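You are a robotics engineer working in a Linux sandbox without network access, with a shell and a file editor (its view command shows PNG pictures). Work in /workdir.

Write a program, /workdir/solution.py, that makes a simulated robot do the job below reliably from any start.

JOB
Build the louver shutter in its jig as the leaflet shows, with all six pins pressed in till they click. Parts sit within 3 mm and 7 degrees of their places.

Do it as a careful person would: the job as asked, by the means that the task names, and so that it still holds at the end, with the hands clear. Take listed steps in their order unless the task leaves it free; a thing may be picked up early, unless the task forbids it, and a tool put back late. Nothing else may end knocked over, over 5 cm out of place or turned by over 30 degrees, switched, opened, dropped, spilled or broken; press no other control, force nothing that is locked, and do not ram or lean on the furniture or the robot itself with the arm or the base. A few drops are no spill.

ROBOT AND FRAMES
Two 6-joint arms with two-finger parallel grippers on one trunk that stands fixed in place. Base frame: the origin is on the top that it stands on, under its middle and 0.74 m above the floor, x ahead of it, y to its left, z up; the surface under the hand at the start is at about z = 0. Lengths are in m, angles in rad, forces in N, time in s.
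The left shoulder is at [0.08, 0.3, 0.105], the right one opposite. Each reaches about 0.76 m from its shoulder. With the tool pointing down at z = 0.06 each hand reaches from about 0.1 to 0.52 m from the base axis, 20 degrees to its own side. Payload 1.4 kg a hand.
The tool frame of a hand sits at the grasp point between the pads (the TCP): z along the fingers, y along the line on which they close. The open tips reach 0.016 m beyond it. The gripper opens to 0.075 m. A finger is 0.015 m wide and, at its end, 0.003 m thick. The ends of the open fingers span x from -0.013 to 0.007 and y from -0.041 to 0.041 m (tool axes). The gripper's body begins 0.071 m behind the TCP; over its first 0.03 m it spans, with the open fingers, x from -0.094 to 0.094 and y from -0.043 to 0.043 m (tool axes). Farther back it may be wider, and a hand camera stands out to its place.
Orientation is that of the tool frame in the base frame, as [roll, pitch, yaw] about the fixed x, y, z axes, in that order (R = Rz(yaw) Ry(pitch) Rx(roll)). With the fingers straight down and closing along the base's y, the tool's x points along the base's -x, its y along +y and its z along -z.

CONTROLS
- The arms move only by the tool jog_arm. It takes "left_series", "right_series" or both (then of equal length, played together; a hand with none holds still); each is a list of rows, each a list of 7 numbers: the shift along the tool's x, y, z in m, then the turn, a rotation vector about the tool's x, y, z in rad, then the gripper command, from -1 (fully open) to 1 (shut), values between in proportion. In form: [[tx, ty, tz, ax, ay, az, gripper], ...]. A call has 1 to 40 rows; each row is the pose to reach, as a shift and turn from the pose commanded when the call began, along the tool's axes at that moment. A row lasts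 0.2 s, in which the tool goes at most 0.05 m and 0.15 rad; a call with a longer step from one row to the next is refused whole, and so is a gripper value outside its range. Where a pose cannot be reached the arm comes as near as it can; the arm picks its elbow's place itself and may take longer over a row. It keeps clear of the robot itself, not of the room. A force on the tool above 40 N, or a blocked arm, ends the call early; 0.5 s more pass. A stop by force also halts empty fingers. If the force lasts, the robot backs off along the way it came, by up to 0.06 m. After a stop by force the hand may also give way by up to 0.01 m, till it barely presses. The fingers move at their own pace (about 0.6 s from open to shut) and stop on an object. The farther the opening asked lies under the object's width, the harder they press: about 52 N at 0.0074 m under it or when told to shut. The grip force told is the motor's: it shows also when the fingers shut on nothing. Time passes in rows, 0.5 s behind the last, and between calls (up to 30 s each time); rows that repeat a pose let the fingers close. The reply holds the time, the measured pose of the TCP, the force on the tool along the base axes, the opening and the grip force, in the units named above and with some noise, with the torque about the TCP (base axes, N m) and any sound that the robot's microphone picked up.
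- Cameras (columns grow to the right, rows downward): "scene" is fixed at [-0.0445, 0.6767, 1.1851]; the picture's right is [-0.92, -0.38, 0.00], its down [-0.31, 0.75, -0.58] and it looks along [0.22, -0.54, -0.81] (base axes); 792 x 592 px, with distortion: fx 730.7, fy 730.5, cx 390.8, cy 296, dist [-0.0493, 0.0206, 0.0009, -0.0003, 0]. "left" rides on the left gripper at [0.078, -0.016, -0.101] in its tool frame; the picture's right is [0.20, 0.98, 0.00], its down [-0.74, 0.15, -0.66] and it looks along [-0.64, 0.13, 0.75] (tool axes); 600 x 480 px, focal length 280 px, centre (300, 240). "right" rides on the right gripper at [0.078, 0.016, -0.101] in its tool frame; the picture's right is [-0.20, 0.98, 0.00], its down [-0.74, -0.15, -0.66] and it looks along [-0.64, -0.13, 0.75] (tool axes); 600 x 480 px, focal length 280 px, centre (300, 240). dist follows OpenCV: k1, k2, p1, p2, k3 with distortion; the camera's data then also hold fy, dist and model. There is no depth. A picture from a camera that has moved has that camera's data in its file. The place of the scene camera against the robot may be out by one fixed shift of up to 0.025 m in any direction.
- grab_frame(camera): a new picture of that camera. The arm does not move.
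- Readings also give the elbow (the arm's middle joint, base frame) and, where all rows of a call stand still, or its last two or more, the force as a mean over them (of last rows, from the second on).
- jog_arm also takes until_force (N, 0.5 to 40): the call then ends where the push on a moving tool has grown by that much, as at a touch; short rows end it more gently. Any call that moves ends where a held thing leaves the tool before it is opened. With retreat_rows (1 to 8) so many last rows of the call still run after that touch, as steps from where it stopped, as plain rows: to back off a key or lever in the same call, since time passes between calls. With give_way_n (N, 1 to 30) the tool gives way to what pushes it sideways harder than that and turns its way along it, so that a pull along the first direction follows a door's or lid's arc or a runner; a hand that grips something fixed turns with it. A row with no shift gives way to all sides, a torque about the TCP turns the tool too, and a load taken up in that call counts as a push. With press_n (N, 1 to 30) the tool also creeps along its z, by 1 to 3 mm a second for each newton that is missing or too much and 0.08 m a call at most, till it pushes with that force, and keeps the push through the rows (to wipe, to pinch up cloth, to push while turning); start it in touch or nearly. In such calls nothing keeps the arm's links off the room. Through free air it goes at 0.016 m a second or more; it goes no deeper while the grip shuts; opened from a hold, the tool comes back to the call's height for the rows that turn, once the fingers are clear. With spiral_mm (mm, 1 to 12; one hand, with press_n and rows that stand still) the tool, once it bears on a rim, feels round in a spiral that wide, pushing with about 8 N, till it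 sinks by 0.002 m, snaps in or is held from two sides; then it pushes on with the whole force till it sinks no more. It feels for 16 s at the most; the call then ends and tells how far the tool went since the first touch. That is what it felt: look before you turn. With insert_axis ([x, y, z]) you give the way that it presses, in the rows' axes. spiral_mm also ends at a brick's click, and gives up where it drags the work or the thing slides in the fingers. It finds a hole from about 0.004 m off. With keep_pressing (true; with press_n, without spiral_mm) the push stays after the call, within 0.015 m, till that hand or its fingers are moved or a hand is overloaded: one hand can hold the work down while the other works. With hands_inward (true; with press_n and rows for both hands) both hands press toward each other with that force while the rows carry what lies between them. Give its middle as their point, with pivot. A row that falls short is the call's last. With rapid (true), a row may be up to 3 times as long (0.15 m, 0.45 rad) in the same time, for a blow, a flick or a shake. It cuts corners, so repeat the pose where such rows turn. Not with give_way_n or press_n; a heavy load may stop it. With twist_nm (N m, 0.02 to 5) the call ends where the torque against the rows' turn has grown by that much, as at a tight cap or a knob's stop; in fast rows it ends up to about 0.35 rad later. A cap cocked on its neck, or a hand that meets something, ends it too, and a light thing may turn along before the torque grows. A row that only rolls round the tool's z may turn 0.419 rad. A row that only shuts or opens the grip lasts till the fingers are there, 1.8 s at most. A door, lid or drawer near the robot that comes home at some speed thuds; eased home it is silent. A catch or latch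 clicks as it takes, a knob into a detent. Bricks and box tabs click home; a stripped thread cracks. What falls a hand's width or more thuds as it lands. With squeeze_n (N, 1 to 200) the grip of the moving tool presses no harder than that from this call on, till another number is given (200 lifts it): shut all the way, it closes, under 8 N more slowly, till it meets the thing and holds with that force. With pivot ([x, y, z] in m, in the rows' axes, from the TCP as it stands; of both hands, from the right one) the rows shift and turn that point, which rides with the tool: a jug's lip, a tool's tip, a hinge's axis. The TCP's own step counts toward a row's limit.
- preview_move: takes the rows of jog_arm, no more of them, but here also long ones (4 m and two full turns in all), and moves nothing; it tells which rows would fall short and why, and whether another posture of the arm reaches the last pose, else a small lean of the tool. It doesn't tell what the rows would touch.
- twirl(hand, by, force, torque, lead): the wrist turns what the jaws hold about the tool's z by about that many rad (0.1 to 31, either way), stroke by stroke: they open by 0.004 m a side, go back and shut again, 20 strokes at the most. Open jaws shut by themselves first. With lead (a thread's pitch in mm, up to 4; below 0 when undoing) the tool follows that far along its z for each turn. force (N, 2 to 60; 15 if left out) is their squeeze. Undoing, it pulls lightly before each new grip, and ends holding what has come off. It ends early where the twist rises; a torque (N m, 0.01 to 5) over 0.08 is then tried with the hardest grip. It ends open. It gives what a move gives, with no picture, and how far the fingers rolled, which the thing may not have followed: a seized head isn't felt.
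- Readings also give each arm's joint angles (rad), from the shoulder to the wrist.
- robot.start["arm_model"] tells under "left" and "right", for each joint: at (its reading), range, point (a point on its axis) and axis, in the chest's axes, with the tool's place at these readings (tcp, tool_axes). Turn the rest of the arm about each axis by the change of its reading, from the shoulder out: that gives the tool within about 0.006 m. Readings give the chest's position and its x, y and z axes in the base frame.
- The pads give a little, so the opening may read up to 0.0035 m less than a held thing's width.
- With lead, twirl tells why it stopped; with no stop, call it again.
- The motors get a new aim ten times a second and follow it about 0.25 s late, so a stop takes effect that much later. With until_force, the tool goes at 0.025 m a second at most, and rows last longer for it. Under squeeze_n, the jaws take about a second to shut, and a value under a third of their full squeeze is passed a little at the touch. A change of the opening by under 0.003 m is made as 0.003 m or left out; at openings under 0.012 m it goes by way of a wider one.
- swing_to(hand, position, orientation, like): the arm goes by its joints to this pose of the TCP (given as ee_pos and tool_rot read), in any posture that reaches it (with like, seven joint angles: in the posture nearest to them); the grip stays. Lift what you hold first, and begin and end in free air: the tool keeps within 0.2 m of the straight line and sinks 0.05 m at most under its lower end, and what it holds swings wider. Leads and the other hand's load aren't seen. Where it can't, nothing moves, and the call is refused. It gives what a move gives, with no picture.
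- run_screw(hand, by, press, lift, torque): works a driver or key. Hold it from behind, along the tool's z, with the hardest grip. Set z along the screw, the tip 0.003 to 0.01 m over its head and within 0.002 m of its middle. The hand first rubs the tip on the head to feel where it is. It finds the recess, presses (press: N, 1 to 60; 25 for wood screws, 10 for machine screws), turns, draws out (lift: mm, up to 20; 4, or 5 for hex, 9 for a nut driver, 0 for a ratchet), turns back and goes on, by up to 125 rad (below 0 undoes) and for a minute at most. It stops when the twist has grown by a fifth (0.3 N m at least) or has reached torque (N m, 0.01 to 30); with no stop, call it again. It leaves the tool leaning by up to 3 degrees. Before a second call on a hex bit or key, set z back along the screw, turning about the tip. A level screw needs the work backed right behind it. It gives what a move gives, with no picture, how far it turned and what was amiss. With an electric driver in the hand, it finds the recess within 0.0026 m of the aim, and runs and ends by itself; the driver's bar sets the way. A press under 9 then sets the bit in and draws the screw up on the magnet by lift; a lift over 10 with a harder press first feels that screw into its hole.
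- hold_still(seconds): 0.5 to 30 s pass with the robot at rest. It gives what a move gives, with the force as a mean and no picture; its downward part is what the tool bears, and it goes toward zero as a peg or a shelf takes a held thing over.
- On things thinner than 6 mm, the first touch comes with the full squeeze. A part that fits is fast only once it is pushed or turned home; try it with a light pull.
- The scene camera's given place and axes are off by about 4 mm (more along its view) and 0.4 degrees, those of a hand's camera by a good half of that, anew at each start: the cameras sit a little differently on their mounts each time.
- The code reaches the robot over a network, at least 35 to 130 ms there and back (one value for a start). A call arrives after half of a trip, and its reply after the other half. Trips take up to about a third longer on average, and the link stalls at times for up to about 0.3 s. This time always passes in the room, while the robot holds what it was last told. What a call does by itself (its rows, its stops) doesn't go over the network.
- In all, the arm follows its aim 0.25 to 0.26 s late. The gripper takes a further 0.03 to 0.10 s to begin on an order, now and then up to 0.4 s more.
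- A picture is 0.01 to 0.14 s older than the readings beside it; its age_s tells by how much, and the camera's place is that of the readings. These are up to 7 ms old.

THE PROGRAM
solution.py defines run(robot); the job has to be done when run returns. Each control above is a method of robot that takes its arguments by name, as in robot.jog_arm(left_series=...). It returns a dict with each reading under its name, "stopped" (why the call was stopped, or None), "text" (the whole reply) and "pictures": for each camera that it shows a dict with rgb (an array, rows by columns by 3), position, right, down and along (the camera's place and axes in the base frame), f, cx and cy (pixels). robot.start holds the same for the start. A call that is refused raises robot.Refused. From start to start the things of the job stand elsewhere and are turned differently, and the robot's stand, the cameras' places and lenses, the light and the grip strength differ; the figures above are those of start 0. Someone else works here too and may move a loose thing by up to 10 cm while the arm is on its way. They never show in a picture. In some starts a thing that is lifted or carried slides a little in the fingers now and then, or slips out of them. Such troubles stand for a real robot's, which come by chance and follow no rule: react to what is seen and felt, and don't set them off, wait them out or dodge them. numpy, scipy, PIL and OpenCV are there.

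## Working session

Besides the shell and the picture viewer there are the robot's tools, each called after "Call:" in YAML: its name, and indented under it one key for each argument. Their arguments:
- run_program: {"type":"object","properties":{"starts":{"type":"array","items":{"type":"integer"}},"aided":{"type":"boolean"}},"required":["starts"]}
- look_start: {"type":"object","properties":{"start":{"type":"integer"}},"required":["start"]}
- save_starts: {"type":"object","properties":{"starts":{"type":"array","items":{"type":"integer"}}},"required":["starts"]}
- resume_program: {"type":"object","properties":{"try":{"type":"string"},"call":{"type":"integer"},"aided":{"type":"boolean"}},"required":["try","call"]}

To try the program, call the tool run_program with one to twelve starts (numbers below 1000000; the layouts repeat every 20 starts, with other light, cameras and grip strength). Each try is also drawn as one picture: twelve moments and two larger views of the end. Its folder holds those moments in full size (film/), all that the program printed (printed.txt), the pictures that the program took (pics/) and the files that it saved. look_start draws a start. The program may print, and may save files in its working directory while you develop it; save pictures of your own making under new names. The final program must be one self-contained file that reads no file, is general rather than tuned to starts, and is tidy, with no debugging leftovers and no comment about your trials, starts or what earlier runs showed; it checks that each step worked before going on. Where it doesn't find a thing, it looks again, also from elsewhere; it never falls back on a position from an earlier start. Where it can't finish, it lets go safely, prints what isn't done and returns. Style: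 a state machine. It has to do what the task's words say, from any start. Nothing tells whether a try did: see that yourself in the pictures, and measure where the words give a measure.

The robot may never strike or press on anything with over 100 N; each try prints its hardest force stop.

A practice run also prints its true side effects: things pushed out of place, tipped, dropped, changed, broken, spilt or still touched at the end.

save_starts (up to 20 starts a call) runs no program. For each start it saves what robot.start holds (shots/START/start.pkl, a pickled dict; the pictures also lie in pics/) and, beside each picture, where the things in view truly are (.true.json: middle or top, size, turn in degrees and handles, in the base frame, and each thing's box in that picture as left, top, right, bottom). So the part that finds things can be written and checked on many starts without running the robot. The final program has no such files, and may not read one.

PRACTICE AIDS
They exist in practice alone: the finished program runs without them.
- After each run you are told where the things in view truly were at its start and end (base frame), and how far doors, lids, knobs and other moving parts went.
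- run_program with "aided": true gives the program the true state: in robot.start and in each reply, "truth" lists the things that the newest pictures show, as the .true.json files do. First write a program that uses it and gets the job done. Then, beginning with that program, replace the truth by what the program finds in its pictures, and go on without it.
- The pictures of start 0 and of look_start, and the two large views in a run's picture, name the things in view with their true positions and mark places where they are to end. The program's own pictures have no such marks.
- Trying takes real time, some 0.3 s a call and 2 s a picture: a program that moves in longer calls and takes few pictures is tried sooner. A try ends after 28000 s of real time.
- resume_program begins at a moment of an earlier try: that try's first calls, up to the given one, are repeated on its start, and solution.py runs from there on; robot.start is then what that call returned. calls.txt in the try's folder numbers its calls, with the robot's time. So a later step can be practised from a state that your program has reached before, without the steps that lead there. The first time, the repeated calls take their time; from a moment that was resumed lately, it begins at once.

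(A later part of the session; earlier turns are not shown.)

```bash
cd /workdir; cat src/d_chain.py src/e_arm.py
```

```text
# ---------------------------------------------------------------- kinematics

def turned(axis, angles, vectors):
    return (turns(axis, angles) @ np.asarray(vectors)[..., None])[..., 0]


def angle_about(axis, u, v):
    return np.arctan2(np.cross(u, v) @ axis, np.sum(u * v, -1) - (u @ axis) * (v @ axis))


class Chain:
    """An arm of a yaw joint, three parallel pitch joints, a wrist yaw and a roll, in the base frame."""

    # Distances that the camera, the middle of the hand and the wrist have to keep.
    FROM_UPPER_ARM, FROM_MAST = np.array([0.068, 0.12, 0.068]), np.array([0.065, 0.11, 0.075])

    def __init__(self, model, chest, camera):
        self.balls = np.array([camera + (0.005, 0, -0.014), (-0.015, 0, -0.057), (0, 0, -0.18)])
        joints = [k for k, (low, high) in enumerate(model["range"]) if high > low]
        self.home, self.limits = np.array(model["at"])[joints], np.array(model["range"])[joints]
        self.points = apply(chest, np.array(model["point"])[joints])
        self.axes = unit(np.array(model["axis"])[joints] @ chest[:3, :3].T)
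        self.tool = chest @ pose(model["tcp"], Rotation.from_matrix(np.transpose(model["tool_axes"])).as_matrix())
        self.upper = self.points[2] - self.points[1]
        self.wrist = self.points[5] + self.axes[5] * ((self.points[4] - self.points[5]) @ self.axes[5])

    def forward(self, q):
        """The tool's pose, and the points and axes of the joints."""
        T, points, axes = np.eye(4), [], []
        for point, axis, angle in zip(self.points, self.axes, q - self.home):
            points.append(apply(T, point))
            axes.append(T[:3, :3] @ axis)
            T = T @ about(point, np.r_[0, 0, 0, angle * axis])
        return T @ self.tool, np.array(points), np.array(axes)

    def solve(self, T):
        """Joint angles for one pose or a stack of them, and how far the arm is from being stretched out."""
        p, a, n = self.points, self.axes, self.axes[1]
        G = T @ inverse(self.tool)
        wrist = G[..., :3, :3] @ self.wrist + G[..., :3, 3] - p[0]
        yaw = angle_about(a[0], self.wrist - p[0], wrist)
        wrist, R = turned(a[0], -yaw, wrist) + p[0], turns(a[0], -yaw) @ G[..., :3, :3]
        pitch = angle_about(n, np.cross(n, a[5]), np.cross(n, R @ a[5]))
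        span = wrist + turned(n, pitch, p[3] - self.wrist) - p[1]
        upper, fore = self.upper, p[3] - p[2]
        cosine = (np.sum(span ** 2, -1) - upper @ upper - fore @ fore) / (2 * np.linalg.norm(upper) * np.linalg.norm(fore))
        elbow = np.arccos(np.clip(cosine, -1, 1)) - angle_about(n, upper, fore)
        shoulder = angle_about(n, upper + turned(n, elbow, fore), span)
        R = turns(n, -pitch) @ R
        swivel = angle_about(a[4], a[5], R @ a[5])
        roll = angle_about(a[5], a[4], turned(a[4], -swivel, R @ a[4]))
        q = self.home + np.stack([yaw, shoulder, elbow, pitch - shoulder - elbow, swivel, roll], -1)
        middle = self.limits.mean(1)
        q = (q - middle + np.pi) % (2 * np.pi) - np.pi + middle
        return q, 4 * (0.985 - np.abs(cosine))

    def margin(self, q):
        """How far the joints are from their limits and, a centimetre counting as 0.1, the hand from the robot's body."""
        balls, room = apply(self.tool, self.balls), []
        for k in range(5, -1, -1):
            balls = turned(self.axes[k], (q - self.home)[..., k, None], balls - self.points[k]) + self.points[k]
            if k == 2:
                along = np.clip((balls - self.points[1]) @ self.upper / (self.upper @ self.upper), 0, 1)
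                room.append(np.linalg.norm(balls - self.points[1] - along[..., None] * self.upper, axis=-1) - self.FROM_UPPER_ARM)
        room.append(np.linalg.norm(balls[..., :2], axis=-1) - self.FROM_MAST)
        return np.concatenate([q - self.limits[:, 0], self.limits[:, 1] - q, 10 * room[0], 10 * room[1]], -1).min(-1)


class Calibration:
    """A Kalman filter for where an arm stands and how its tool truly lies against its readings.

    The state holds six values each for: the stand, the tool on its flange, the joints' offsets,
    their sag under the hand's weight, and their slack, which is new after every move."""

    SLACK = np.array([2.3, 0.6, 0.6, 0.8, 0.8, 0.8]) * 1e-3

    def __init__(self, chain, stand, q):
        self.chain, self.stand, self.q = chain, stand, q
        self.state, self.shunned = np.zeros(30), []
        deviation = np.r_[0.05, 0.05, 0.005, 0.009, 0.009, 0.04, np.repeat([0.0006, 0.002, 0.005, 0.05, 0.02, 0.06], 3), self.SLACK]
        self.covariance = np.diag(deviation ** 2)

    def follow(self, q, strained=False):
        self.q = q
        self.state[24:] = self.covariance[24:] = self.covariance[:, 24:] = 0
        self.covariance[24:, 24:] = np.diag((self.SLACK + 0.008 * strained) ** 2)

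    @property
    def base(self):
        return about(np.zeros(3), self.state[:6]) @ self.stand

    @property
    def flange(self):
        return about(np.zeros(3), self.state[6:12])

    def levers(self, q):
        tool, points, axes = self.chain.forward(q)
        return np.sum(axes * np.cross(apply(tool, (-0.04, 0, -0.11)) - points, -Z), 1)

    def errors(self, q):
        return self.state[12:18] + self.state[18:24] * self.levers(q)

    def tool_at(self, q):
        return self.base @ self.chain.forward(q + self.errors(q))[0] @ self.flange

    def tool(self):
        return self.tool_at(self.q + self.state[24:])

    def readings_for(self, T):
        """The joint readings at which the tool truly has pose T."""
        true = self.chain.solve(inverse(self.base) @ T @ inverse(self.flange))[0]
        return true - self.errors(true - self.state[12:18])

    def posture(self, T):
        """For a pose, or each of a stack: the joints' readings, roughly, and the margin with which it is reached."""
        true, stretch = self.chain.solve(inverse(self.base) @ T @ inverse(self.flange))
        q = true - self.errors(self.q)
        return q, np.minimum(stretch, self.chain.margin(q))

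    def margin(self, T):
        return self.posture(T)[1]

    def ease(self, T):
        """Like the margin, but below zero near a limit, never over 0.35, and less for a twisted wrist."""
        q, margin = self.posture(T)
        for shunned in self.shunned:
            margin = np.minimum(margin, np.abs(q - shunned).max(-1) - 0.15)
        return np.minimum(margin - 0.05, 0.35) * (1 - 0.1 * np.abs(q[..., 5]))

    def slopes(self, pivot):
        tool, points, axes = self.chain.forward(self.q + self.errors(self.q))
        tool, points, axes = self.base @ tool, apply(self.base, points), axes @ self.base[:3, :3].T

        def turning(points, axes):
            return np.c_[np.cross(axes, pivot - points), axes].T

        def free(T):
            return np.c_[np.r_[T[:3, :3], np.zeros((3, 3))], turning(T[:3, 3], T[:3, :3].T)]

        joints = turning(points, axes)
        return np.c_[free(np.eye(4)), free(tool), joints, joints * self.levers(self.q), joints]

    def doubt(self, pivot):
        slopes = self.slopes(pivot)
        return slopes @ self.covariance @ slopes.T

    def learn(self, mount, camera, information, play=0):
        """Takes in the pose of the hand's camera as a picture gave it."""
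        noise = np.linalg.inv(information + np.linalg.inv(spread(50, 20))) + spread(0.12, 0.035) + play
        prior = self.state.copy()
        for _ in range(3):
            believed = self.tool() @ mount
            slopes = self.slopes(believed[:3, 3])
            gain = self.covariance @ slopes.T @ np.linalg.inv(slopes @ self.covariance @ slopes.T + noise)
            self.state = prior + gain @ (gap(believed, camera) + slopes @ (self.state - prior))
        self.covariance -= gain @ slopes @ self.covariance
        self.covariance = (self.covariance + self.covariance.T) / 2


# ---------------------------------------------------------------- the arms

class Trouble(Exception):
    """A step did not work out; the state machine decides what to try next."""


class Missing(Trouble):
    """A part is not where it was taken to be."""

    def __init__(self, part):
        super().__init__(f"a {part.kind} is not where it was")
        self.part = part


def read_pose(reply, side):
    return pose(reply[side + "_ee_pos"], Rotation.from_euler("xyz", reply[side + "_tool_rot"]).as_matrix())


def camera_pose(picture):
    axes = np.c_[picture["right"], picture["down"], picture["along"]]
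    return pose(picture["position"], Rotation.from_matrix(axes).as_matrix())


class Arm:
    """Moves one hand to true poses in the jig's frame, allowing for its joints' errors and friction."""

    STICTION = np.array([4, 7, 7, 14, 13, 11]) * 1e-3       # how far a command may lead a joint that stands still
    SIGNS = np.array(list(product(SIDES, repeat=6)))

    def __init__(self, robot, side, scene):
        start = robot.start
        self.robot, self.side, self.scene = robot, side, scene
        self.aim = read_pose(start, side)                   # the pose last commanded
        self.mount = inverse(self.aim) @ camera_pose(start["pictures"][side])
        self.chain = Chain(start["arm_model"][side], pose(start["chest position"], np.transpose(start["chest axes"])), self.mount[:3, 3])
        self.model = Calibration(self.chain, np.eye(4), self.chain.solve(self.aim)[0])
        self.bias = np.zeros(6)
        self.asked = self.opening = start[side + "_opening"]
        self.reply, self.heard = start, ""
        self.held, self.in_hand, self.grip = None, np.eye(4), None
        self.play = 1.0                                     # how unsure the held part's place in the fingers is
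        self.failures = []                                  # poses at which a pick came to nothing
        self.hand = Body("hand", hand_shape(75), pose(Z))
        scene.append(self.hand)

    @property
    def tool(self):
        return self.model.tool()

    @property
    def others(self):
        return [body for body in self.scene if body not in (self.held, self.hand)]

    @property
    def force(self):
        return np.linalg.norm(self.reply[self.side + "_wrist_force"])

    def reaches(self, T, margin=0.02):
        return self.model.margin(T) > margin

    def take_reading(self, reply, strained=False):
        self.reply, self.opening = reply, reply[self.side + "_opening"]
        self.heard += str(reply.get("heard", ""))
        self.model.follow(self.chain.solve(read_pose(reply, self.side))[0], strained)
        self.carry()

    def carry(self):
        self.hand.pose, self.hand.shape = self.tool, hand_shape(round(self.opening / MM))
        if self.held is not None:
            self.held.pose, self.held.aloft = self.tool @ self.in_hand, True

    def hold(self, body, in_hand):
        self.held, self.in_hand = body, in_hand
        self.carry()

    def jog(self, aims, strained=False, **options):
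        """Sends commanded poses as rows, with more rows in between where a step is too long."""
        grip = float(np.clip(1 - 2 * self.asked / FULL_OPENING, -1, 1))
        steps = []
        for before, aim in zip([self.aim] + aims, aims):
            size = gap(before, aim)
            count = int(max(np.linalg.norm(size[:3]) / 0.045, np.linalg.norm(size[3:]) / 0.14)) + 1
            steps += [between(before, aim, (k + 1) / count) for k in range(count)]
        for first in range(0, len(steps), 40):
            moves = [inverse(self.aim) @ aim for aim in steps[first:first + 40]]
            rows = [[*map(float, move[:3, 3]), *map(float, turn_of(move[:3, :3])), grip] for move in moves]
            reply = self.robot.jog_arm(**{self.side + "_series": rows}, **options)
            self.aim = steps[first + len(rows) - 1]
            self.take_reading(reply, strained)
            if reply["stopped"]:
                self.aim = read_pose(reply, self.side)
                self.take_reading(self.robot.hold_still(seconds=0.8), strained)
            if self.held is not None and self.opening < self.grip.width - 4 * MM:
                part, self.held = self.held, None
                raise Missing(part)
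            if reply["stopped"]:
                return False
            if "out of reach" in reply["text"]:
                self.anchor()
                return first + 40 >= len(steps)
        return True

    def anchor(self):
        """Commands the pose that the tool has, so that it is known again what the rows count from."""
        self.aim = read_pose(self.reply, self.side)
        position, orientation, joints = (self.reply[self.side + name] for name in ("_ee_pos", "_tool_rot", "_joint angles"))
        self.take_reading(self.robot.swing_to(hand=self.side, position=position, orientation=orientation, like=joints))

    def follow(self, path, tremor=(), **options):
        """Takes the joints along a path. A tremor, which hardly moves the tool, frees them from their friction."""
        path = np.array(path) + self.bias
        if len(tremor):
            tool, points, axes = self.chain.forward(path[-1])
            patterns = self.SIGNS * self.STICTION
            quietest = np.linalg.norm(patterns @ np.cross(axes, tool[:3, 3] - points), axis=1).argmin()
            path += np.outer(tremor * (-1) ** np.arange(len(path)), patterns[quietest])
        return self.jog([self.chain.forward(q)[0] for q in path], **options)

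    def line(self, goals, step):
        """The joints' path along straight lines as far as it is in reach, and whether all of it is."""
        steps = [self.tool]
        for goal in goals:
            before = steps[-1]
            size = gap(before, goal)
            count = int(max(np.linalg.norm(size[:3]), 0.1 * np.linalg.norm(size[3:])) / step) + 1
            steps += [between(before, goal, (k + 1) / count) for k in range(count)]
        margin = self.model.margin(np.array(steps))
        reached = np.cumprod(margin[1:] > min(margin[0], 0) - 0.02).sum()
        return [self.model.readings_for(T) for T in steps[1:reached + 1]], reached == len(steps) - 1

    def slide(self, goal, step=0.006):
        """Moves briskly in a straight line toward the goal, as far as the arm reaches."""
        path = self.line([goal], step)[0]
        return bool(path) and self.follow(path)

    def creep(self, *goals, step=0.002, tremor=2.0, **options):
        """Moves slowly and exactly through the goals, with a tremor that dies away at the last."""
        path, whole = self.line(goals, step)
        if not whole:
            raise Trouble("a straight move is out of reach")
        return self.follow(path + path[-1:] * 11, np.r_[np.full(len(path), tremor), np.linspace(tremor, 0, 12)[1:]], **options)

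    def settle(self, goal, tolerance=1.2 * MM, step=0.004):
        """Creeps to a pose in free air until the readings say that it is reached, and learns how the arm droops."""
        for _ in range(4):
            if not self.creep(goal, step=step, tremor=2.4):
                raise Trouble("the arm was stopped")
            miss = gap(self.tool, goal)
            self.bias += 0.3 * np.clip(self.model.readings_for(goal) - self.model.q, -0.006, 0.006)
            if np.linalg.norm(miss[:3]) + 0.04 * np.linalg.norm(miss[3:]) < tolerance:
                return
            self.make_sure_of(goal, 0.007)

    def outer_points(self):
        points = hand_points(round(max(self.opening, self.asked) / MM))
        if self.held is not None:
            points = np.concatenate([points, apply(self.in_hand, self.held.shape.points)])
        return points

    def way_to(self, goal):
        """A path of the joints through free air: straight, or with the shoulder raised, or bent at random."""
        start, end = self.model.q, self.model.readings_for(goal)
        count = int(max(np.linalg.norm(gap(self.tool, goal)[:3]) / 0.025, np.abs(end - start).max() / 0.1)) + 3
        points, others = self.outer_points(), self.others
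        bends = [-lift * np.eye(6)[1] for lift in np.arange(0, 0.5, 0.05)]
        bends += [RANDOM.normal((0, -0.15, 0, 0, 0, 0), size * np.array([1, 1, 1, 1, 1, 2])) for size in np.linspace(0.1, 0.4, 150)]
        for k, bend in enumerate(bends):
            phase = np.linspace(0, np.pi, count + 1 + int(np.abs(bend).max() / 0.04))
            path = start + np.outer((1 - np.cos(phase)) / 2, end - start) + np.outer(np.minimum(1.6 * np.sin(phase), 1), bend)
            margin = self.chain.margin(path)
            if margin.min() < min(margin[0], margin[-1], 0) - 0.03:
                continue
            steps = np.array([self.model.tool_at(q) for q in path])
            room = clearance(apply_each(steps, points), others).min(1)
            slopes = [room[end] + 0.2 * np.linalg.norm(steps[:, :3, 3] - steps[end, :3, 3], axis=1) for end in (0, -1)]
            if np.all(room > np.minimum(np.minimum(*slopes), 0.025 if k < 60 else 0.014) - 0.002):
                return path[1:]
        raise Trouble("there is no free way")

    def travel(self, goal):
        if not self.reaches(goal, 0):
            raise Trouble("a pose is out of reach")
        if not self.follow(self.way_to(goal)):
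            raise Trouble("the arm was stopped on its way")
        self.make_sure_of(goal, 0.02)

    def make_sure_of(self, goal, tolerance):
        """Where the robot keeps the hand from a pose, that posture is shunned from now on."""
        if np.linalg.norm(gap(self.tool, goal)[:3]) > tolerance:
            self.model.shunned.append(self.model.readings_for(goal))
            raise Trouble("the arm falls short")

    def open_to(self, opening):
        self.asked = opening
        self.jog([self.aim] * 3)

    def let_go(self, opening):
        if self.held is not None:
            self.held.aloft, self.held = False, None
        self.open_to(opening)

    def withdraw(self, distance):
        self.slide(self.tool @ pose(distance * self.grip.away))

    def rise(self, distance):
        self.slide(shifted(self.tool, distance * Z), step=0.005)

    @contextmanager
    def backing_off(self, distance):
        """Whatever goes wrong at close quarters, the hand first leaves the way it came."""
        try:
            yield
        except Trouble:
            self.withdraw(distance)
            raise

    def park(self):
        spot = np.array([-0.02, 0.43 if self.side == "left" else -0.43, 0.14])
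        outward = spot - apply(self.model.base, self.chain.points[0])
        goal = pose(spot, upright(np.arctan2(outward[1], outward[0]), 0.12))
        if np.linalg.norm(gap(self.tool, goal)[:3]) > 0.03:
            self.travel(goal)

    def view_of(self, picture):
        view = View(picture, self.mount)
        view.hidden = hand_mask(view, self.opening)
        view.camera = self.tool @ self.mount
        return view

    def picture(self):
        return self.robot.grab_frame(camera=self.side)["pictures"][self.side]

    def snap(self):
        return self.view_of(self.picture())

    def orient(self, view, landmarks, play, widen=1.0):
        """Corrects the arm's calibration by the landmarks as the view shows them; tells whether it did."""
        rest = [body for body in self.others if body not in landmarks]
        doubt = widen * (2 * self.model.doubt(view.eye) + spread(0.5, 0.15) + play)
        match = locate_camera(view, landmarks, rest, [] if self.held is None else [self.held], doubt)
        good = match.count >= 30 and match.share > 0.55
        if good:
            self.model.learn(self.mount, view.camera, match.information, play)
            self.carry()
        view.camera = self.tool @ self.mount
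        return good

    def look(self, frame=None):
        """Takes a picture and orients the arm by the jig, or by the frame, which has some play in it."""
        view = self.snap()
        landmarks, play = ([body for body in self.scene if body.fixed], 0) if frame is None else ([frame], FRAME_PLAY)
        view.oriented = self.orient(view, landmarks, play) or self.orient(view, landmarks, play, 10)
        return view

    def find_jig(self, picture):
        """Calibrates the camera on the fingers and finds the jig without knowing where it stands."""
        mount, match = locate_mount(picture, self.mount, self.opening)
        if match.share < 0.75:
            return False
        self.mount = mount
        view = self.view_of(picture)
        camera = view.camera = self.chain.forward(self.model.q)[0] @ mount
        shown = [body for body in self.scene if len(body.shape.edges)]
        tried = []
        for guess in jig_guesses(view, shown):
            view.camera = inverse(guess) @ camera
            match = locate_camera(view, shown, [], [], spread(12, 2.5))
            tried.append((match.count * match.share, match, view.camera, guess))
        _, match, camera, guess = max(tried, key=lambda t: t[0])
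        if match.count < 200 or match.share < 0.7:
            return False
        self.model = Calibration(self.chain, pose(-guess[:3, 3]), self.model.q)
        self.model.learn(mount, camera, match.information)
        self.carry()
        return True
```

```bash
cd /workdir; cat src/f_plan.py
```

```text
# ---------------------------------------------------------------- grips and plans

HALF_TURNS = np.array([np.eye(4)] + [pose(rotation=turn(np.pi * axis)) for axis in (X, Y, Z)])
SPINS = np.array([pose(rotation=turn(angle * DEG * Z)) for angle in range(0, 360, 10)])


class Grip:
    """A way to hold a part: the tool's pose in the part's frame, and the way back in the tool's own."""

    def __init__(self, place, away, width, opening, cost, spot):
        self.pose, self.away, self.width, self.opening, self.cost, self.spot = place, away, width, opening, cost, spot

    def on(self, part_pose, back=0.0):
        return part_pose @ self.pose @ pose(back * self.away)

    def turned(self, symmetry):
        return Grip(symmetry @ self.pose, self.away, self.width, self.opening, self.cost, self.spot)


def plank_grips(shape, spot, opening, depths, alongs):
    """Grips on a plank's "sides", as it is fitted, or on its "top" and bottom; earlier values are preferred."""
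    quarter = int(spot == "top")
    width, height = np.roll(shape.boxes[0, 1, 1:], quarter)
    grips = []
    for (i, along), (k, depth), pitch in product(enumerate(alongs), enumerate(depths), np.arange(-3, 7) * 0.1):
        R = upright(0, pitch)
        place = pose((along * MM - TIP * R[0, 2], 0, height - depth * MM - np.min(TIP_CORNERS @ R[2])), R)
        grips.append(Grip(pose(rotation=turn(quarter * 90 * DEG * X)) @ place, R[2], 2 * width, opening * MM,
                          0.2 * i + 0.3 * k + abs(pitch) + 2 * pitch ** 2 + quarter, spot))
    return grips


def pin_grips():
    """Grips from the side on a pin's "shank" or "head", and from the "end" on its head."""
    grips = []
    pad = np.array([finger_slice(z, 1, 0)[k] for z in np.arange(-8, 15.6, 0.5) for k in (0, 2)]) * MM
    level = pose(rotation=turn(90 * DEG * Y))
    for backward, pitch, depth in product((0, 1), np.arange(-20, 41, 10) * DEG, (5, 3.5)):
        R = upright(np.pi * backward, pitch)
        along, _, height = R @ pad.T
        lift = -depth * MM - height.min()
        at_axis, by_head = along[height + lift < 0], along[height + lift < 7.5 * MM]
        cost = 0.2 * (5 - depth) + 0.5 * abs(pitch)
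        shift = 2.2 * MM - by_head.min()
        contact = 11.8 * MM - shift - at_axis.min()
        if contact > 4.5 * MM:
            grips.append(Grip(level @ pose((shift, 0, lift), R), R[2], 5.6 * MM, 14 * MM,
                              cost + 0.5 * backward + 0.1 * (9.6 - contact / MM), "shank"))
        grips.append(Grip(level @ pose((0.5 * MM - at_axis.max(), 0, lift), R), R[2], 15 * MM, 23 * MM, cost + 1.5 * (1 - backward), "head"))
    for tilt in np.array([0, 10, 20, 30, 38, 44]) * DEG:
        R = turn(tilt * Y) @ DOWN
        point = np.array([(1 + 6 * tilt) * MM, 0, TIP])
        origin = point + R[:, 2] * (np.min((TIP_CORNERS - point) @ R[:, 2]) - 1.5 * MM)
        grips.append(Grip(inverse(pose(origin, R)), R[:, 2], 15 * MM, 24 * MM, 3 * tilt ** 2, "end"))
    return grips


class Kind:
    """What there is to know for handling one kind of part; lengths count along a seat's z."""

    def __init__(self, symmetries, grips, hover, shortfall=0.0):
        self.symmetries, self.basic_grips, self.hover, self.shortfall = symmetries, grips, hover, shortfall
        self.grips = [grip.turned(symmetry) for grip in grips for symmetry in symmetries]


KINDS = {
    "rail": Kind(HALF_TURNS, plank_grips(RAIL, "sides", 48, (13,), (-15, 0, 15, -35, 35))
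                 + plank_grips(RAIL, "top", 46, (13,), (0, -35, 35)), 0.045),
    "slat": Kind(HALF_TURNS, plank_grips(SLAT, "sides", 22, (9, 6), (-15, 0, 15, -35, 35))
                 + plank_grips(SLAT, "top", 43, (8, 4.5), (0, -25, 25, -45, 45)), 0.068, 0.023),
    "strip": Kind(HALF_TURNS, plank_grips(STRIP, "sides", 46, (6,), (0, -20, 20, -45, 45))
                  + plank_grips(STRIP, "top", 24, (12,), (0, -50, 50)), 0.03),
    "pin": Kind(SPINS, pin_grips(), 0.035),
}


def hand_room(tools, opening, bodies):
    """How far the hand stays from the bodies at the tightest of the poses."""
    return clearance(apply_each(np.array(tools), hand_points(round(opening / MM))), bodies).min()


def obstacles(arm, part):
    return [body for body in arm.scene if body.kind != "hand" and body is not part]


def shortfall(arm, part, seat, in_hand, width):
    """How far before its seat a part has to be let go for the hand to stay clear; None if too far."""
    for short in np.r_[np.arange(0, KINDS[part.kind].shortfall, 3 * MM), KINDS[part.kind].shortfall]:
        if hand_room([seat @ pose(short * Z) @ inverse(in_hand)], width, obstacles(arm, part)) > (0.5 * MM if short else -0.5 * MM):
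            return short
    return None


def berth(arm, part, seat, in_hand, width):
    """The cost of fitting a part as it lies in a hand, and its pose in the hand as the seat has it."""
    kind = KINDS[part.kind]
    grips = kind.symmetries @ inverse(in_hand)
    ease = np.minimum(*(arm.model.ease(seat @ pose(height * Z) @ grips) for height in (0, kind.hover)))
    ease[(seat @ grips)[:, 2, 2] > -0.55] = -1
    for k in np.argsort(-ease)[:6]:
        short = shortfall(arm, part, seat, inverse(grips[k]), width) if ease[k] > 0 else None
        if short is not None:
            return 3 * (0.35 - ease[k]) + 10 * short, inverse(grips[k])
    return np.inf, None


def fitting_grips(arm, part, seat):
    """The grips with which an arm could fit a part, the cheapest first."""
    found = []
    for grip in sorted((g for g in KINDS[part.kind].basic_grips if g.spot in ("sides", "end")), key=lambda g: g.cost):
        if len(found) < 8:
            cost = berth(arm, part, seat, inverse(grip.pose), grip.width)[0]
            found += [(cost + grip.cost, grip)] if cost < np.inf else []
    return sorted(found, key=lambda f: f[0])


def pick_grips(arm, part):
    """The grips with which an arm reaches a resting part from above, each with its cost, the cheapest first."""
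    grips = [grip for grip in KINDS[part.kind].grips if part.pose[2, :3] @ grip.pose[:3, 2] < -0.65]
    if not grips:
        return []
    tools = np.array([[grip.on(part.pose, back) for grip in grips] for back in (0, 0.035)])
    ease = arm.model.ease(tools).min(0)
    costs = np.array([grip.cost for grip in grips]) + 3 * (0.35 - ease) + 2 * np.abs(tools[0, :, 2, 1])
    for failure in arm.failures:
        costs += np.exp(-np.sum(((tools[0] - failure)[:, :3] / (0.7, 0.7, 0.7, 0.03)) ** 2, (1, 2)))
    return [(costs[k], grips[k]) for k in np.argsort(costs) if ease[k] > 0]


def pick_room(arm, part, grip):
    tools = [shifted(grip.on(part.pose, back * MM), 2 * MM * Z) for back in (0, 7, 15, 30)]
    return hand_room(tools, grip.opening, obstacles(arm, part)) + part.leeway


def plan_pick(arms, parts, seat):
    """The part, arm and grip with which a seat is filled most easily, handovers included; planks go by their turn."""
    final = {arm: min([cost for cost, _ in fitting_grips(arm, parts[0], seat)] + [9]) for arm in arms}
    options = []
    for part, (arm, other) in product(parts, (arms, arms[::-1])):
        for cost, grip in pick_grips(arm, part):
            passed = {"shank": 1 + final[other], "head": 1.5 + final[arm]}.get(grip.spot, min(1 + final[other], 2 + final[arm]))
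            cost += part.doubt + (0 if part.kind == "pin" else 4 * parts.index(part))
            options.append((cost + (0 if grip.spot == "sides" else passed), cost, passed, part, arm, grip))
    best, plan = np.inf, None
    for least, cost, passed, part, arm, grip in sorted(options, key=lambda o: o[0]):
        if least >= best:
            break
        room = pick_room(arm, part, grip)
        if room > 1.2 * MM:
            direct = berth(arm, part, seat, inverse(grip.pose), grip.width)[0] if grip.spot == "sides" else np.inf
            cost += min(direct, passed) + 0.4 * max(4 - room / MM, 0)
            if cost < best:
                best, plan = cost, (part, arm, grip)
    return plan


def plan_press(arms, part, seat):
    """The arm whose shut fingertips get at the top of a seated part most easily, and the part's pose in its hand."""
    top = apply(seat, part.shape.boxes[:, 1, 2].max() * Z)
    tools = np.array([pose(top, upright(yaw * DEG, pitch)) @ pose((-1 * MM, 0, -TIP)) for yaw in range(0, 360, 30) for pitch in (0, 0.2, 0.4)])
    room = np.array([hand_room([tool], 0, obstacles(arms[0], part)) for tool in tools])
    merit = np.array([arm.model.ease(tools) + 50 * np.minimum(room, 2 * MM) - 0.5 * tools[:, 2, 2] for arm in arms])
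    which, k = np.unravel_index(merit.argmax(), merit.shape)
    return arms[which], inverse(tools[k]) @ seat


def room_between_hands(giver, grip):
    """The least gap between the hands while a grip takes over what the giver holds."""
    giving, part = pose(Z), pose(Z) @ giver.in_hand
    closed = [Body("hand", hand_shape(round(width / MM)), T) for width, T in ((giver.grip.width, giving), (grip.width, grip.on(part)))]
    coming = hand_room([grip.on(part, back * MM) for back in (0, 12, 35)], grip.opening, closed[:1])
    if coming < 2 * MM:
        return coming
    return min(coming, hand_room([giving @ pose(back * MM * giver.grip.away) for back in (0, 12, 35)], giver.grip.opening, closed[1:]))


def meeting(giver, taker, options):
    """The best of the taker's grips, and a pose in the air at which both hands reach the part at ease."""
    middle = apply(giver.model.base, (0.27, 0, 0.16))
    giving = np.array([inverse(giver.in_hand) @ pose(back * giver.grip.away) for back in (0, 0.05)])

    def score(places, chosen):
        total = -2 * places[:, 2, 3] - 0.25 * np.array([options[k][0] for k in chosen])
        taking = np.array([[grip.on(np.eye(4), back) for _, grip in options] for back in (0, 0.06)])[:, chosen]
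        ease = []
        for arm, tools in ((giver, places @ giving[:, None]), (taker, places @ taking)):
            ease.append(arm.model.ease(tools).min(0))
            lowest = apply_each(tools[0], HAND_CORNERS)[..., 2].min(1)
            total += 0.12 * -(tools[0] @ arm.mount)[:, 2, 2] - 10 * np.maximum(0.085 - lowest, 0)
        return total + ease[0] + ease[1] + np.where(np.minimum(*ease) > 0.03, 0, 3 * np.minimum(*ease) - 1), np.minimum(*ease)

    count = 4000
    places = poses(middle + RANDOM.uniform(-1, 1, (count, 3)) * (0.07, 0.1, 0.05), Rotation.from_quat(RANDOM.normal(size=(count, 4))).as_matrix())
    chosen = RANDOM.integers(len(options), size=count)
    for size in (0.3, 0.15, 0.07):
        order = np.argsort(-score(places, chosen)[0])[:30]
        order = np.r_[order, np.repeat(order, 30)]
        nudge = size * RANDOM.normal(size=(len(order), 6)) * (np.arange(len(order)) >= 30)[:, None]
        places = poses(np.clip(places[order, :3, 3] + 0.1 * nudge[:, :3], middle - (0.09, 0.14, 0.06), middle + (0.09, 0.14, 0.07)),
                       Rotation.from_rotvec(nudge[:, 3:]).as_matrix() @ places[order, :3, :3])
        chosen = chosen[order]
    total, ease = score(places, chosen)
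    around = obstacles(giver, giver.held)
    for k in np.argsort(-total)[:150]:
        grip = options[chosen[k]][1]
        tools = [grip.on(places[k], back) for back in (0, 0.06)] + list(places[k] @ giving)
        if ease[k] > 0.03 and min(hand_room(tools, 0.03, around), clearance(apply(places[k], giver.held.shape.points), around).min()) > 0.02:
            return grip, places[k]
    return None


def plan_pass(giver, taker, seat):
    """A handover after which the taker can fit the part, or else one that lets the giver take it anew."""
    kind = KINDS[giver.held.kind]
    relays = [(grip.cost, grip) for grip in kind.basic_grips if grip.spot in ("sides", "shank") and grip.cost < 0.45]
    for wanted in (fitting_grips(taker, giver.held, seat), relays):
        options = []
        for (cost, basic), symmetry in product(wanted, kind.symmetries[::max(len(kind.symmetries) // 12, 1)]):
            grip = basic.turned(symmetry)
            room = room_between_hands(giver, grip) if cost < wanted[0][0] + 1 else 0
            crossed = 1 - abs((giver.in_hand @ grip.pose)[1, 1]) if giver.held.kind == "pin" else 1
            if room > 2 * MM:
                options.append((cost + 0.5 * max(4.5 - room / MM, 0) + 0.05 * max(10 - room / MM, 0) - 0.5 * crossed, grip))
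        plan = meeting(giver, taker, sorted(options, key=lambda o: o[0])[:16]) if options else None
        if plan is not None:
            return plan
    return None


def vantage(arms, targets, weights, reach):
    """The arm and pose from which a camera has most of the weighted targets in view within a range."""
    count, best = 500, (0, None, None)
    spots = targets[RANDOM.choice(len(targets), count, p=weights / weights.sum())]
    for arm in arms:
        spots[:, 2] = np.maximum(reach * RANDOM.uniform(0.3, 0.45, count), 0.085)
        places = spots + RANDOM.normal(size=(count, 3)) * (0.05, 0.05, 0)
        outward = places - apply(arm.model.base, arm.chain.points[0])
        yaws = np.arctan2(outward[:, 1], outward[:, 0]) + RANDOM.normal(0, 0.6, count)
        tools = poses(places, [upright(yaw, pitch) for yaw, pitch in zip(yaws, RANDOM.uniform(-0.35, 0.6, count))])
        view = arm.view_of(arm.robot.start["pictures"][arm.side])
        for tool in tools[arm.model.ease(tools) > 0.05]:
            view.camera = tool @ arm.mount
            sight = targets - view.eye
            distance = np.linalg.norm(sight, axis=1)
            gain = np.sum(weights * view.shows(view.project(targets), 25) * (distance < reach) * -sight[:, 2] / distance)
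            if gain > best[0] and hand_room([tool], arm.opening, obstacles(arm, None)) > 0.025:
                best = gain, arm, tool
    if best[1] is None:
        raise Trouble("no camera gets a view")
    return best[1:]


def resting_place(arm):
    """A pose of the tool at which what it holds lies level and free, away from the frame."""
    part, count = arm.held, 1500
    around, points = obstacles(arm, part), apply(arm.in_hand, part.shape.filling)
    spots = RANDOM.uniform((-0.16, -0.52, 0), (0.22, 0.52, 0), (count, 3))
    level = min((upright(0, pitch) for pitch in np.arange(-0.7, 0.9, 0.02)), key=lambda R: np.ptp(points @ R[2]))
    tools = poses(spots, turns(Z, RANDOM.uniform(-np.pi, np.pi, count)) @ level)
    thirds = depths(tools, points, around).reshape(count, 3, -1).max(2)
    tools[:, 2, 3] = np.maximum(thirds.max(1), depths(tools, TIP_CORNERS, around).max(1)) + 1 * MM
    even = tools[:, 2, 3] - thirds[:, [0, 2]].min(1) < (12 if part.kind == "pin" else 3.5) * MM
    outside = np.all(np.any(np.abs(apply_each(tools, points)[..., :2]) > (0.125, 0.21), axis=2), axis=1)
    tools = tools[even & outside & (arm.model.ease(tools) > 0.1)]
    others = [body for body in around if body.kind not in ("jig", "frame")]
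    for least in (0.02, 0.005):
        for tool in tools[np.argsort(-arm.model.ease(tools))]:
            if clearance(apply(tool, points) + 0.03 * Z, around).min() > 0.02 and clearance(apply(tool, points), others, False).min() > least \
                    and hand_room([shifted(tool, 3 * MM * Z)], arm.grip.opening, around) > 2 * MM:
                return tool
    raise Trouble(f"there is no place to put the {part.kind} down")
```

```bash
cd /workdir; cat src/g_skills.py
```

```text
# ---------------------------------------------------------------- skills

def plausible(match, body, others, least):
    """Whether a picture bears a match out, and it does not just repeat another part of the same kind."""
    middle, alike = apply(match.motion, body.pose[None, :3, 3]), [other for other in others if other.kind == body.kind]
    return match.count >= 15 and match.share >= least and clearance(middle, alike, table=False)[0] > 1 * MM


def refine(arm, view, body, covariances, pivot=None, least=0.6):
    """Moves a body to where the view shows it and tells whether it did; a wider search has to fit clearly better."""
    others = [other for other in arm.scene if other is not body]
    if body is arm.held and body.shape.hulls:
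        view = copy(view)
        view.hidden = np.zeros_like(view.hidden)
    else:
        others.remove(arm.hand)
    best = Match()
    for covariance in covariances:
        match = locate_body(view, body, others, covariance, pivot)
        if plausible(match, body, others, least) and match.merit > best.merit + 12:
            best = match
        least = max(least, 0.7)
    body.pose = best.motion @ body.pose
    if body is arm.held:
        arm.hold(body, inverse(arm.tool) @ body.pose)
    return best.count > 0


def check_held(arm, view):
    """Measures how the held part lies in the fingers, also if it has slid there."""
    axes, pivot = arm.tool[:3, :3], (arm.held.pose if arm.held.kind == "pin" else arm.tool)[:3, 3]
    near, far, very_far = (spread((along, 0.3, deep), (0.3, tilt, 0.3), axes)
                           for along, deep, tilt in (arm.play * np.array([2, 1.3, 1.5]), (9, 4, 6), (14, 8, 18)))
    found = refine(arm, view, arm.held, [near, far], pivot, 0.55) or refine(arm, view, arm.held, [very_far], pivot, 0.7)
    arm.play = 0.5 if found else arm.play
    return found


def look_at_frame(arm, frame):
    """A picture by which the frame, with all that is fitted in it, is brought up to date."""
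    view, before = arm.look(frame), frame.pose
    if view.oriented and refine(arm, view, frame, [FRAME_PLAY]):
        for body in arm.scene:
            if body.fitted:
                body.pose = frame.pose @ inverse(before) @ body.pose
    return view


def find_plank(views, part, around):
    """Looks for a plank where it last lay and wherever the first of the views has something unaccounted for."""
    best = -np.inf, part.rest
    for guess in [part.rest] + plank_guesses(views[0], part.shape, around):
        ray = np.r_[unit(guess[:3, 3] - views[0].eye), 0, 0, 0] * 3 * MM
        part.pose, covariance = guess, spread((7, 3, 3), (10, 3, 3), guess[:3, :3]) + np.outer(ray, ray)
        matches = {}
        for view in views + views[::-1]:
            match = matches[view] = locate_body(view, part, around, covariance)
            covariance = np.linalg.inv(np.linalg.inv(covariance) + 0.3 * match.information) + spread(0.8, 0.4)
            found = plausible(match, part, around, 0.72) and match.count >= 40
            part.pose = match.motion @ part.pose
        merit = sum(max(match.merit, -30) for match in matches.values())
        if found and merit > best[0]:
            best = merit, part.pose
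    part.pose = best[1]
    return best[0] > -np.inf


def find_pins(view, around):
    """The pins in a picture that are not known yet."""
    pins = []
    for head in round_spots(view, around, 10):
        share, found = fit_pin(view, head, around)
        if share > 0.7 and all(np.linalg.norm(gap(found, pin.pose)[:3]) > 9 * MM for pin in around + pins if pin.kind == "pin"):
            pins.append(Body("pin", PIN, found))
            pins[-1].doubt = 10 * max(0.9 - share, 0)
    return pins


def misfit(part, seat):
    """How far, at its worst, a part is beside its seat and how far it stands proud of it."""
    local, points = inverse(seat) @ part.pose, part.shape.filling
    if part.kind == "pin":
        points = points * Z
    else:
        local = max(local @ HALF_TURNS, key=np.trace)
    moves = apply(local, points) - points
    return np.abs(moves[:, :2]).max(), moves[:, 2].max()


def squared(in_hand, grip, kind):
    """A part's pose in the hand once the pads have squared it and brought it to the middle."""
    R, middle = in_hand[:3, :3], in_hand[:3, 3]
    if kind == "pin":
        return pose(middle * (1, 0, 1), turn(np.cross(R[:, 2], unit(R[:, 2] * (1, 0, 1)))) @ R)
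    face = R @ grip.pose[:3, 1]
    return pose(middle * (1, 0, 1), turn(np.cross(face, Y)) @ R)


def close_on(arm, part, grip):
    """Shuts the fingers and makes sure by their opening that they hold the part."""
    arm.open_to(0)
    excess = arm.opening - grip.width + 1 * MM
    rolled = part.kind == "rail" and part.strayed and abs(abs(excess) - 2 * MM) < 0.8 * MM
    if rolled:
        part.pose = part.pose @ pose(rotation=turn(90 * DEG * X))
    if rolled or abs(excess) > 2.5 * MM:
        arm.let_go(grip.opening)
        raise Trouble(f"the fingers do not have the {part.kind} as planned")
    arm.hold(part, squared(inverse(arm.tool) @ part.pose, grip, part.kind))
    arm.play = 1.3


def sight(arm, part, loose):
    """Looks for a resting part where it is taken to lie, and a little way round."""
    def doubt(size):
        tilt = spread(0.01, (3, 3, 4 * size)) if part.kind == "pin" else spread(0.01, size * np.array([0.6, 0.3, 0.6]), part.pose[:3, :3])
        askew = spread(2, (5, 2, 1), part.pose[:3, :3]) if part.strayed else 0
        return spread((1.5 * size, 1.5 * size, 0.3 + 0.2 * size), 0.01) + tilt + askew

    view = arm.look()
    if not (refine(arm, view, part, [doubt(loose), doubt(3.5)], least=0.65) or refine(arm, view, part, [doubt(7)], least=0.75)):
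        raise Missing(part)
    part.rest = part.pose


def pick_up(arm, part, grip):
    planned, arm.asked, arm.grip = part.pose, grip.opening, grip
    arm.failures.append(grip.on(planned))
    arm.travel(grip.on(part.pose, 0.03))
    sight(arm, part, 1.3)
    change = gap(planned, part.pose)
    if np.linalg.norm(change[:3]) + 0.05 * np.linalg.norm(change[3:]) > 12 * MM or pick_room(arm, part, grip) < 0.5 * MM:
        raise Trouble(f"the {part.kind} lies otherwise than planned for")
    with arm.backing_off(0.035):
        if part.kind != "rail" and grip.opening - grip.width < 16 * MM:
            arm.settle(grip.on(part.pose, 0.013))
            sight(arm, part, 0.6)
        arm.creep(grip.on(part.pose), step=0.003)
        close_on(arm, part, grip)
    arm.failures.pop()
    arm.withdraw(0.04)
    check_held(arm, arm.look())


def put_down(arm):
    part, tool = arm.held, resting_place(arm)
    arm.travel(shifted(tool, 0.035 * Z))
    arm.look()
    arm.creep(tool, step=0.003)
    arm.let_go(arm.grip.opening)
    part.rest = part.pose
    arm.rise(0.04)


def hand_over(giver, taker, grip, place):
    part = giver.held
    giver.travel(place @ inverse(giver.in_hand))
    check_held(giver, giver.look())
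    taker.asked, taker.grip = grip.opening, grip
    taker.travel(grip.on(part.pose, 0.045))
    with taker.backing_off(0.04):
        seen = refine(taker, taker.look(), part, [spread(2, 1), spread(6, 2)])
        taker.settle(grip.on(part.pose, 0.016))
        if not refine(taker, taker.snap(), part, [spread(1.5, 0.7), spread(4, 1.5)]) and (part.kind == "pin" or not seen):
            raise Trouble(f"the {taker.side} camera does not show the {part.kind} in the other hand")
        taker.creep(grip.on(part.pose), step=0.003)
        close_on(taker, part, grip)
    giver.let_go(giver.grip.opening)
    giver.withdraw(0.045)
    taker.jog([taker.aim])


class Fitting:
    """Brings a part to its seat in the frame; offsets are in mm along the seat's axes."""

    def __init__(self, arm, frame, seat, part):
        self.arm, self.frame, self.seat, self.part = arm, frame, seat, part

    @property
    def far(self):
        """Which end of a plank points away from the camera."""
        return -np.sign(self.arm.in_hand[0, 0])

    def goal(self, x, y, z, tilt=0.0):
        return self.frame.pose @ self.seat @ place(x, y, z, turn(-tilt * DEG * Y)) @ inverse(self.arm.in_hand)

    def height(self, along=0):
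        return apply(inverse(self.frame.pose @ self.seat) @ self.arm.tool @ self.arm.in_hand, along * MM * X)[2] / MM

    def check(self):
        view = look_at_frame(self.arm, self.frame)
        if not view.oriented or not check_held(self.arm, view):
            raise Trouble(f"the picture does not show both the frame and the {self.part.kind} in the hand")
        return view

    def approach(self, x, y, near, tilt=0.0):
        self.check()
        self.arm.settle(self.goal(x, y, near, tilt))
        return self.check()

    def push(self, *offsets, step=0.0015, highest=np.inf):
        self.arm.play = 1.3
        free = self.arm.creep(*(self.goal(*offset) for offset in offsets), step=step, strained=True)
        if not free or self.height() > highest:
            raise Trouble(f"the {self.part.kind} does not go in")

    def fit(self):
        """Fits the held part and lets it go, or else draws it out again."""
        hover = KINDS[self.part.kind].hover / MM
        self.arm.travel(self.goal(0, 0, hover))
        try:
            opening = getattr(self, self.part.kind)()
        except Trouble:
            self.arm.slide(self.arm.tool @ pose((hover - self.height()) * MM * self.arm.in_hand[:3, 2]), step=0.004)
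            raise
        self.arm.let_go(opening)
        self.part.fitted = True
        self.arm.withdraw(0.035)

    def rail(self):
        """The near end goes into its pocket first and is drawn against its back; then the far end comes down."""
        far = self.far
        self.approach(3 * far, 0, 36, 4 * far)
        self.push((3 * far, 0, 34, 4 * far), (3 * far, 0, 25, 4 * far), (-4 * far, 0, 25, 4 * far), step=0.001)
        self.push((-3 * far, 0, 18), step=0.001, highest=22)
        self.push((0, 0, 14), (0, 0, -2), step=0.002, highest=3.5)
        return 0.04

    def slat(self):
        """Like the rail. Where the hand has no room to follow, it is let go in its grooves and slides home."""
        short = shortfall(self.arm, self.part, self.frame.pose @ self.seat, self.arm.in_hand, self.arm.grip.width)
        if short is None:
            raise Trouble("the hand has no room at this slat's grooves")
        far, short = self.far, short / MM
        self.approach(1.5 * far, -1, 50, 5 * far)
        self.push((1.5 * far, -1, 48, 5 * far), (1.5 * far, -0.8, 33, 5 * far), (-8 * far, -1, 33, 5 * far))
        self.push((-7 * far, -1, 23), step=0.001)
        self.check()
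        if max(self.height(-76), self.height(76)) > 29.5:
            raise Trouble("the slat does not enter its grooves")
        if short < 20:
            self.push((0, 0, 20), (0, 0, short), step=0.002, highest=short + 6)
        return 0.012

    def strip(self):
        """It comes down a little outside and slides in against the frame's end rails."""
        out = np.sign(self.seat[:3, 3] @ self.seat[:3, 1])
        self.approach(0, 3 * out, 9)
        self.push((0, 3 * out, 1), (0, -1.5 * out, 0.5), (0, -1.5 * out, -1), step=0.001)
        return 0.04

    def pin(self):
        """Its point goes into the strip's hole first and draws that over the frame's."""
        view, seat = self.approach(0, 0, 20), self.frame.pose @ self.seat
        strip = min((body for body in self.arm.scene if body.kind == "strip"), key=lambda body: np.linalg.norm(gap(seat, body.pose)[:3]))
        refine(self.arm, view, strip, [spread((size, size, 0.2), (0.1, 0.1, 0.3 * size)) for size in (0.7, 3)])
        holes = apply(inverse(seat) @ strip.pose, np.outer((-170, 0, 170), X) * MM)[:, :2] / MM
        x, y = min(holes, key=np.linalg.norm)
        self.push((x, y, 18), (x, y, 10.5), (0, 0, 10), (0, 0, 6.5), highest=10)
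        self.click()
        return 0.022

    def click(self):
        """Pushes harder step by step till the pin clicks, and eases off again."""
        for depth in range(1, -15, -3):
            if not self.arm.creep(self.goal(0, 0, depth), step=0.0015, strained=True) or "snap" in self.arm.heard or self.arm.force > 33:
                break
        self.arm.slide(self.goal(0, 0, self.height() + 1))

    def press(self, proud):
        """Pushes a part that stands proud home with the shut fingertips."""
        self.arm.asked = 0
        self.arm.travel(self.goal(0, 0, proud + 25))
        look_at_frame(self.arm, self.frame)
        self.arm.settle(self.goal(0, 0, proud + 4))
        if self.part.kind == "pin":
            self.click()
        else:
            self.arm.creep(self.goal(0, 0, -2), step=0.0015, strained=True)
        self.arm.slide(self.goal(0, 0, proud + 25))
```

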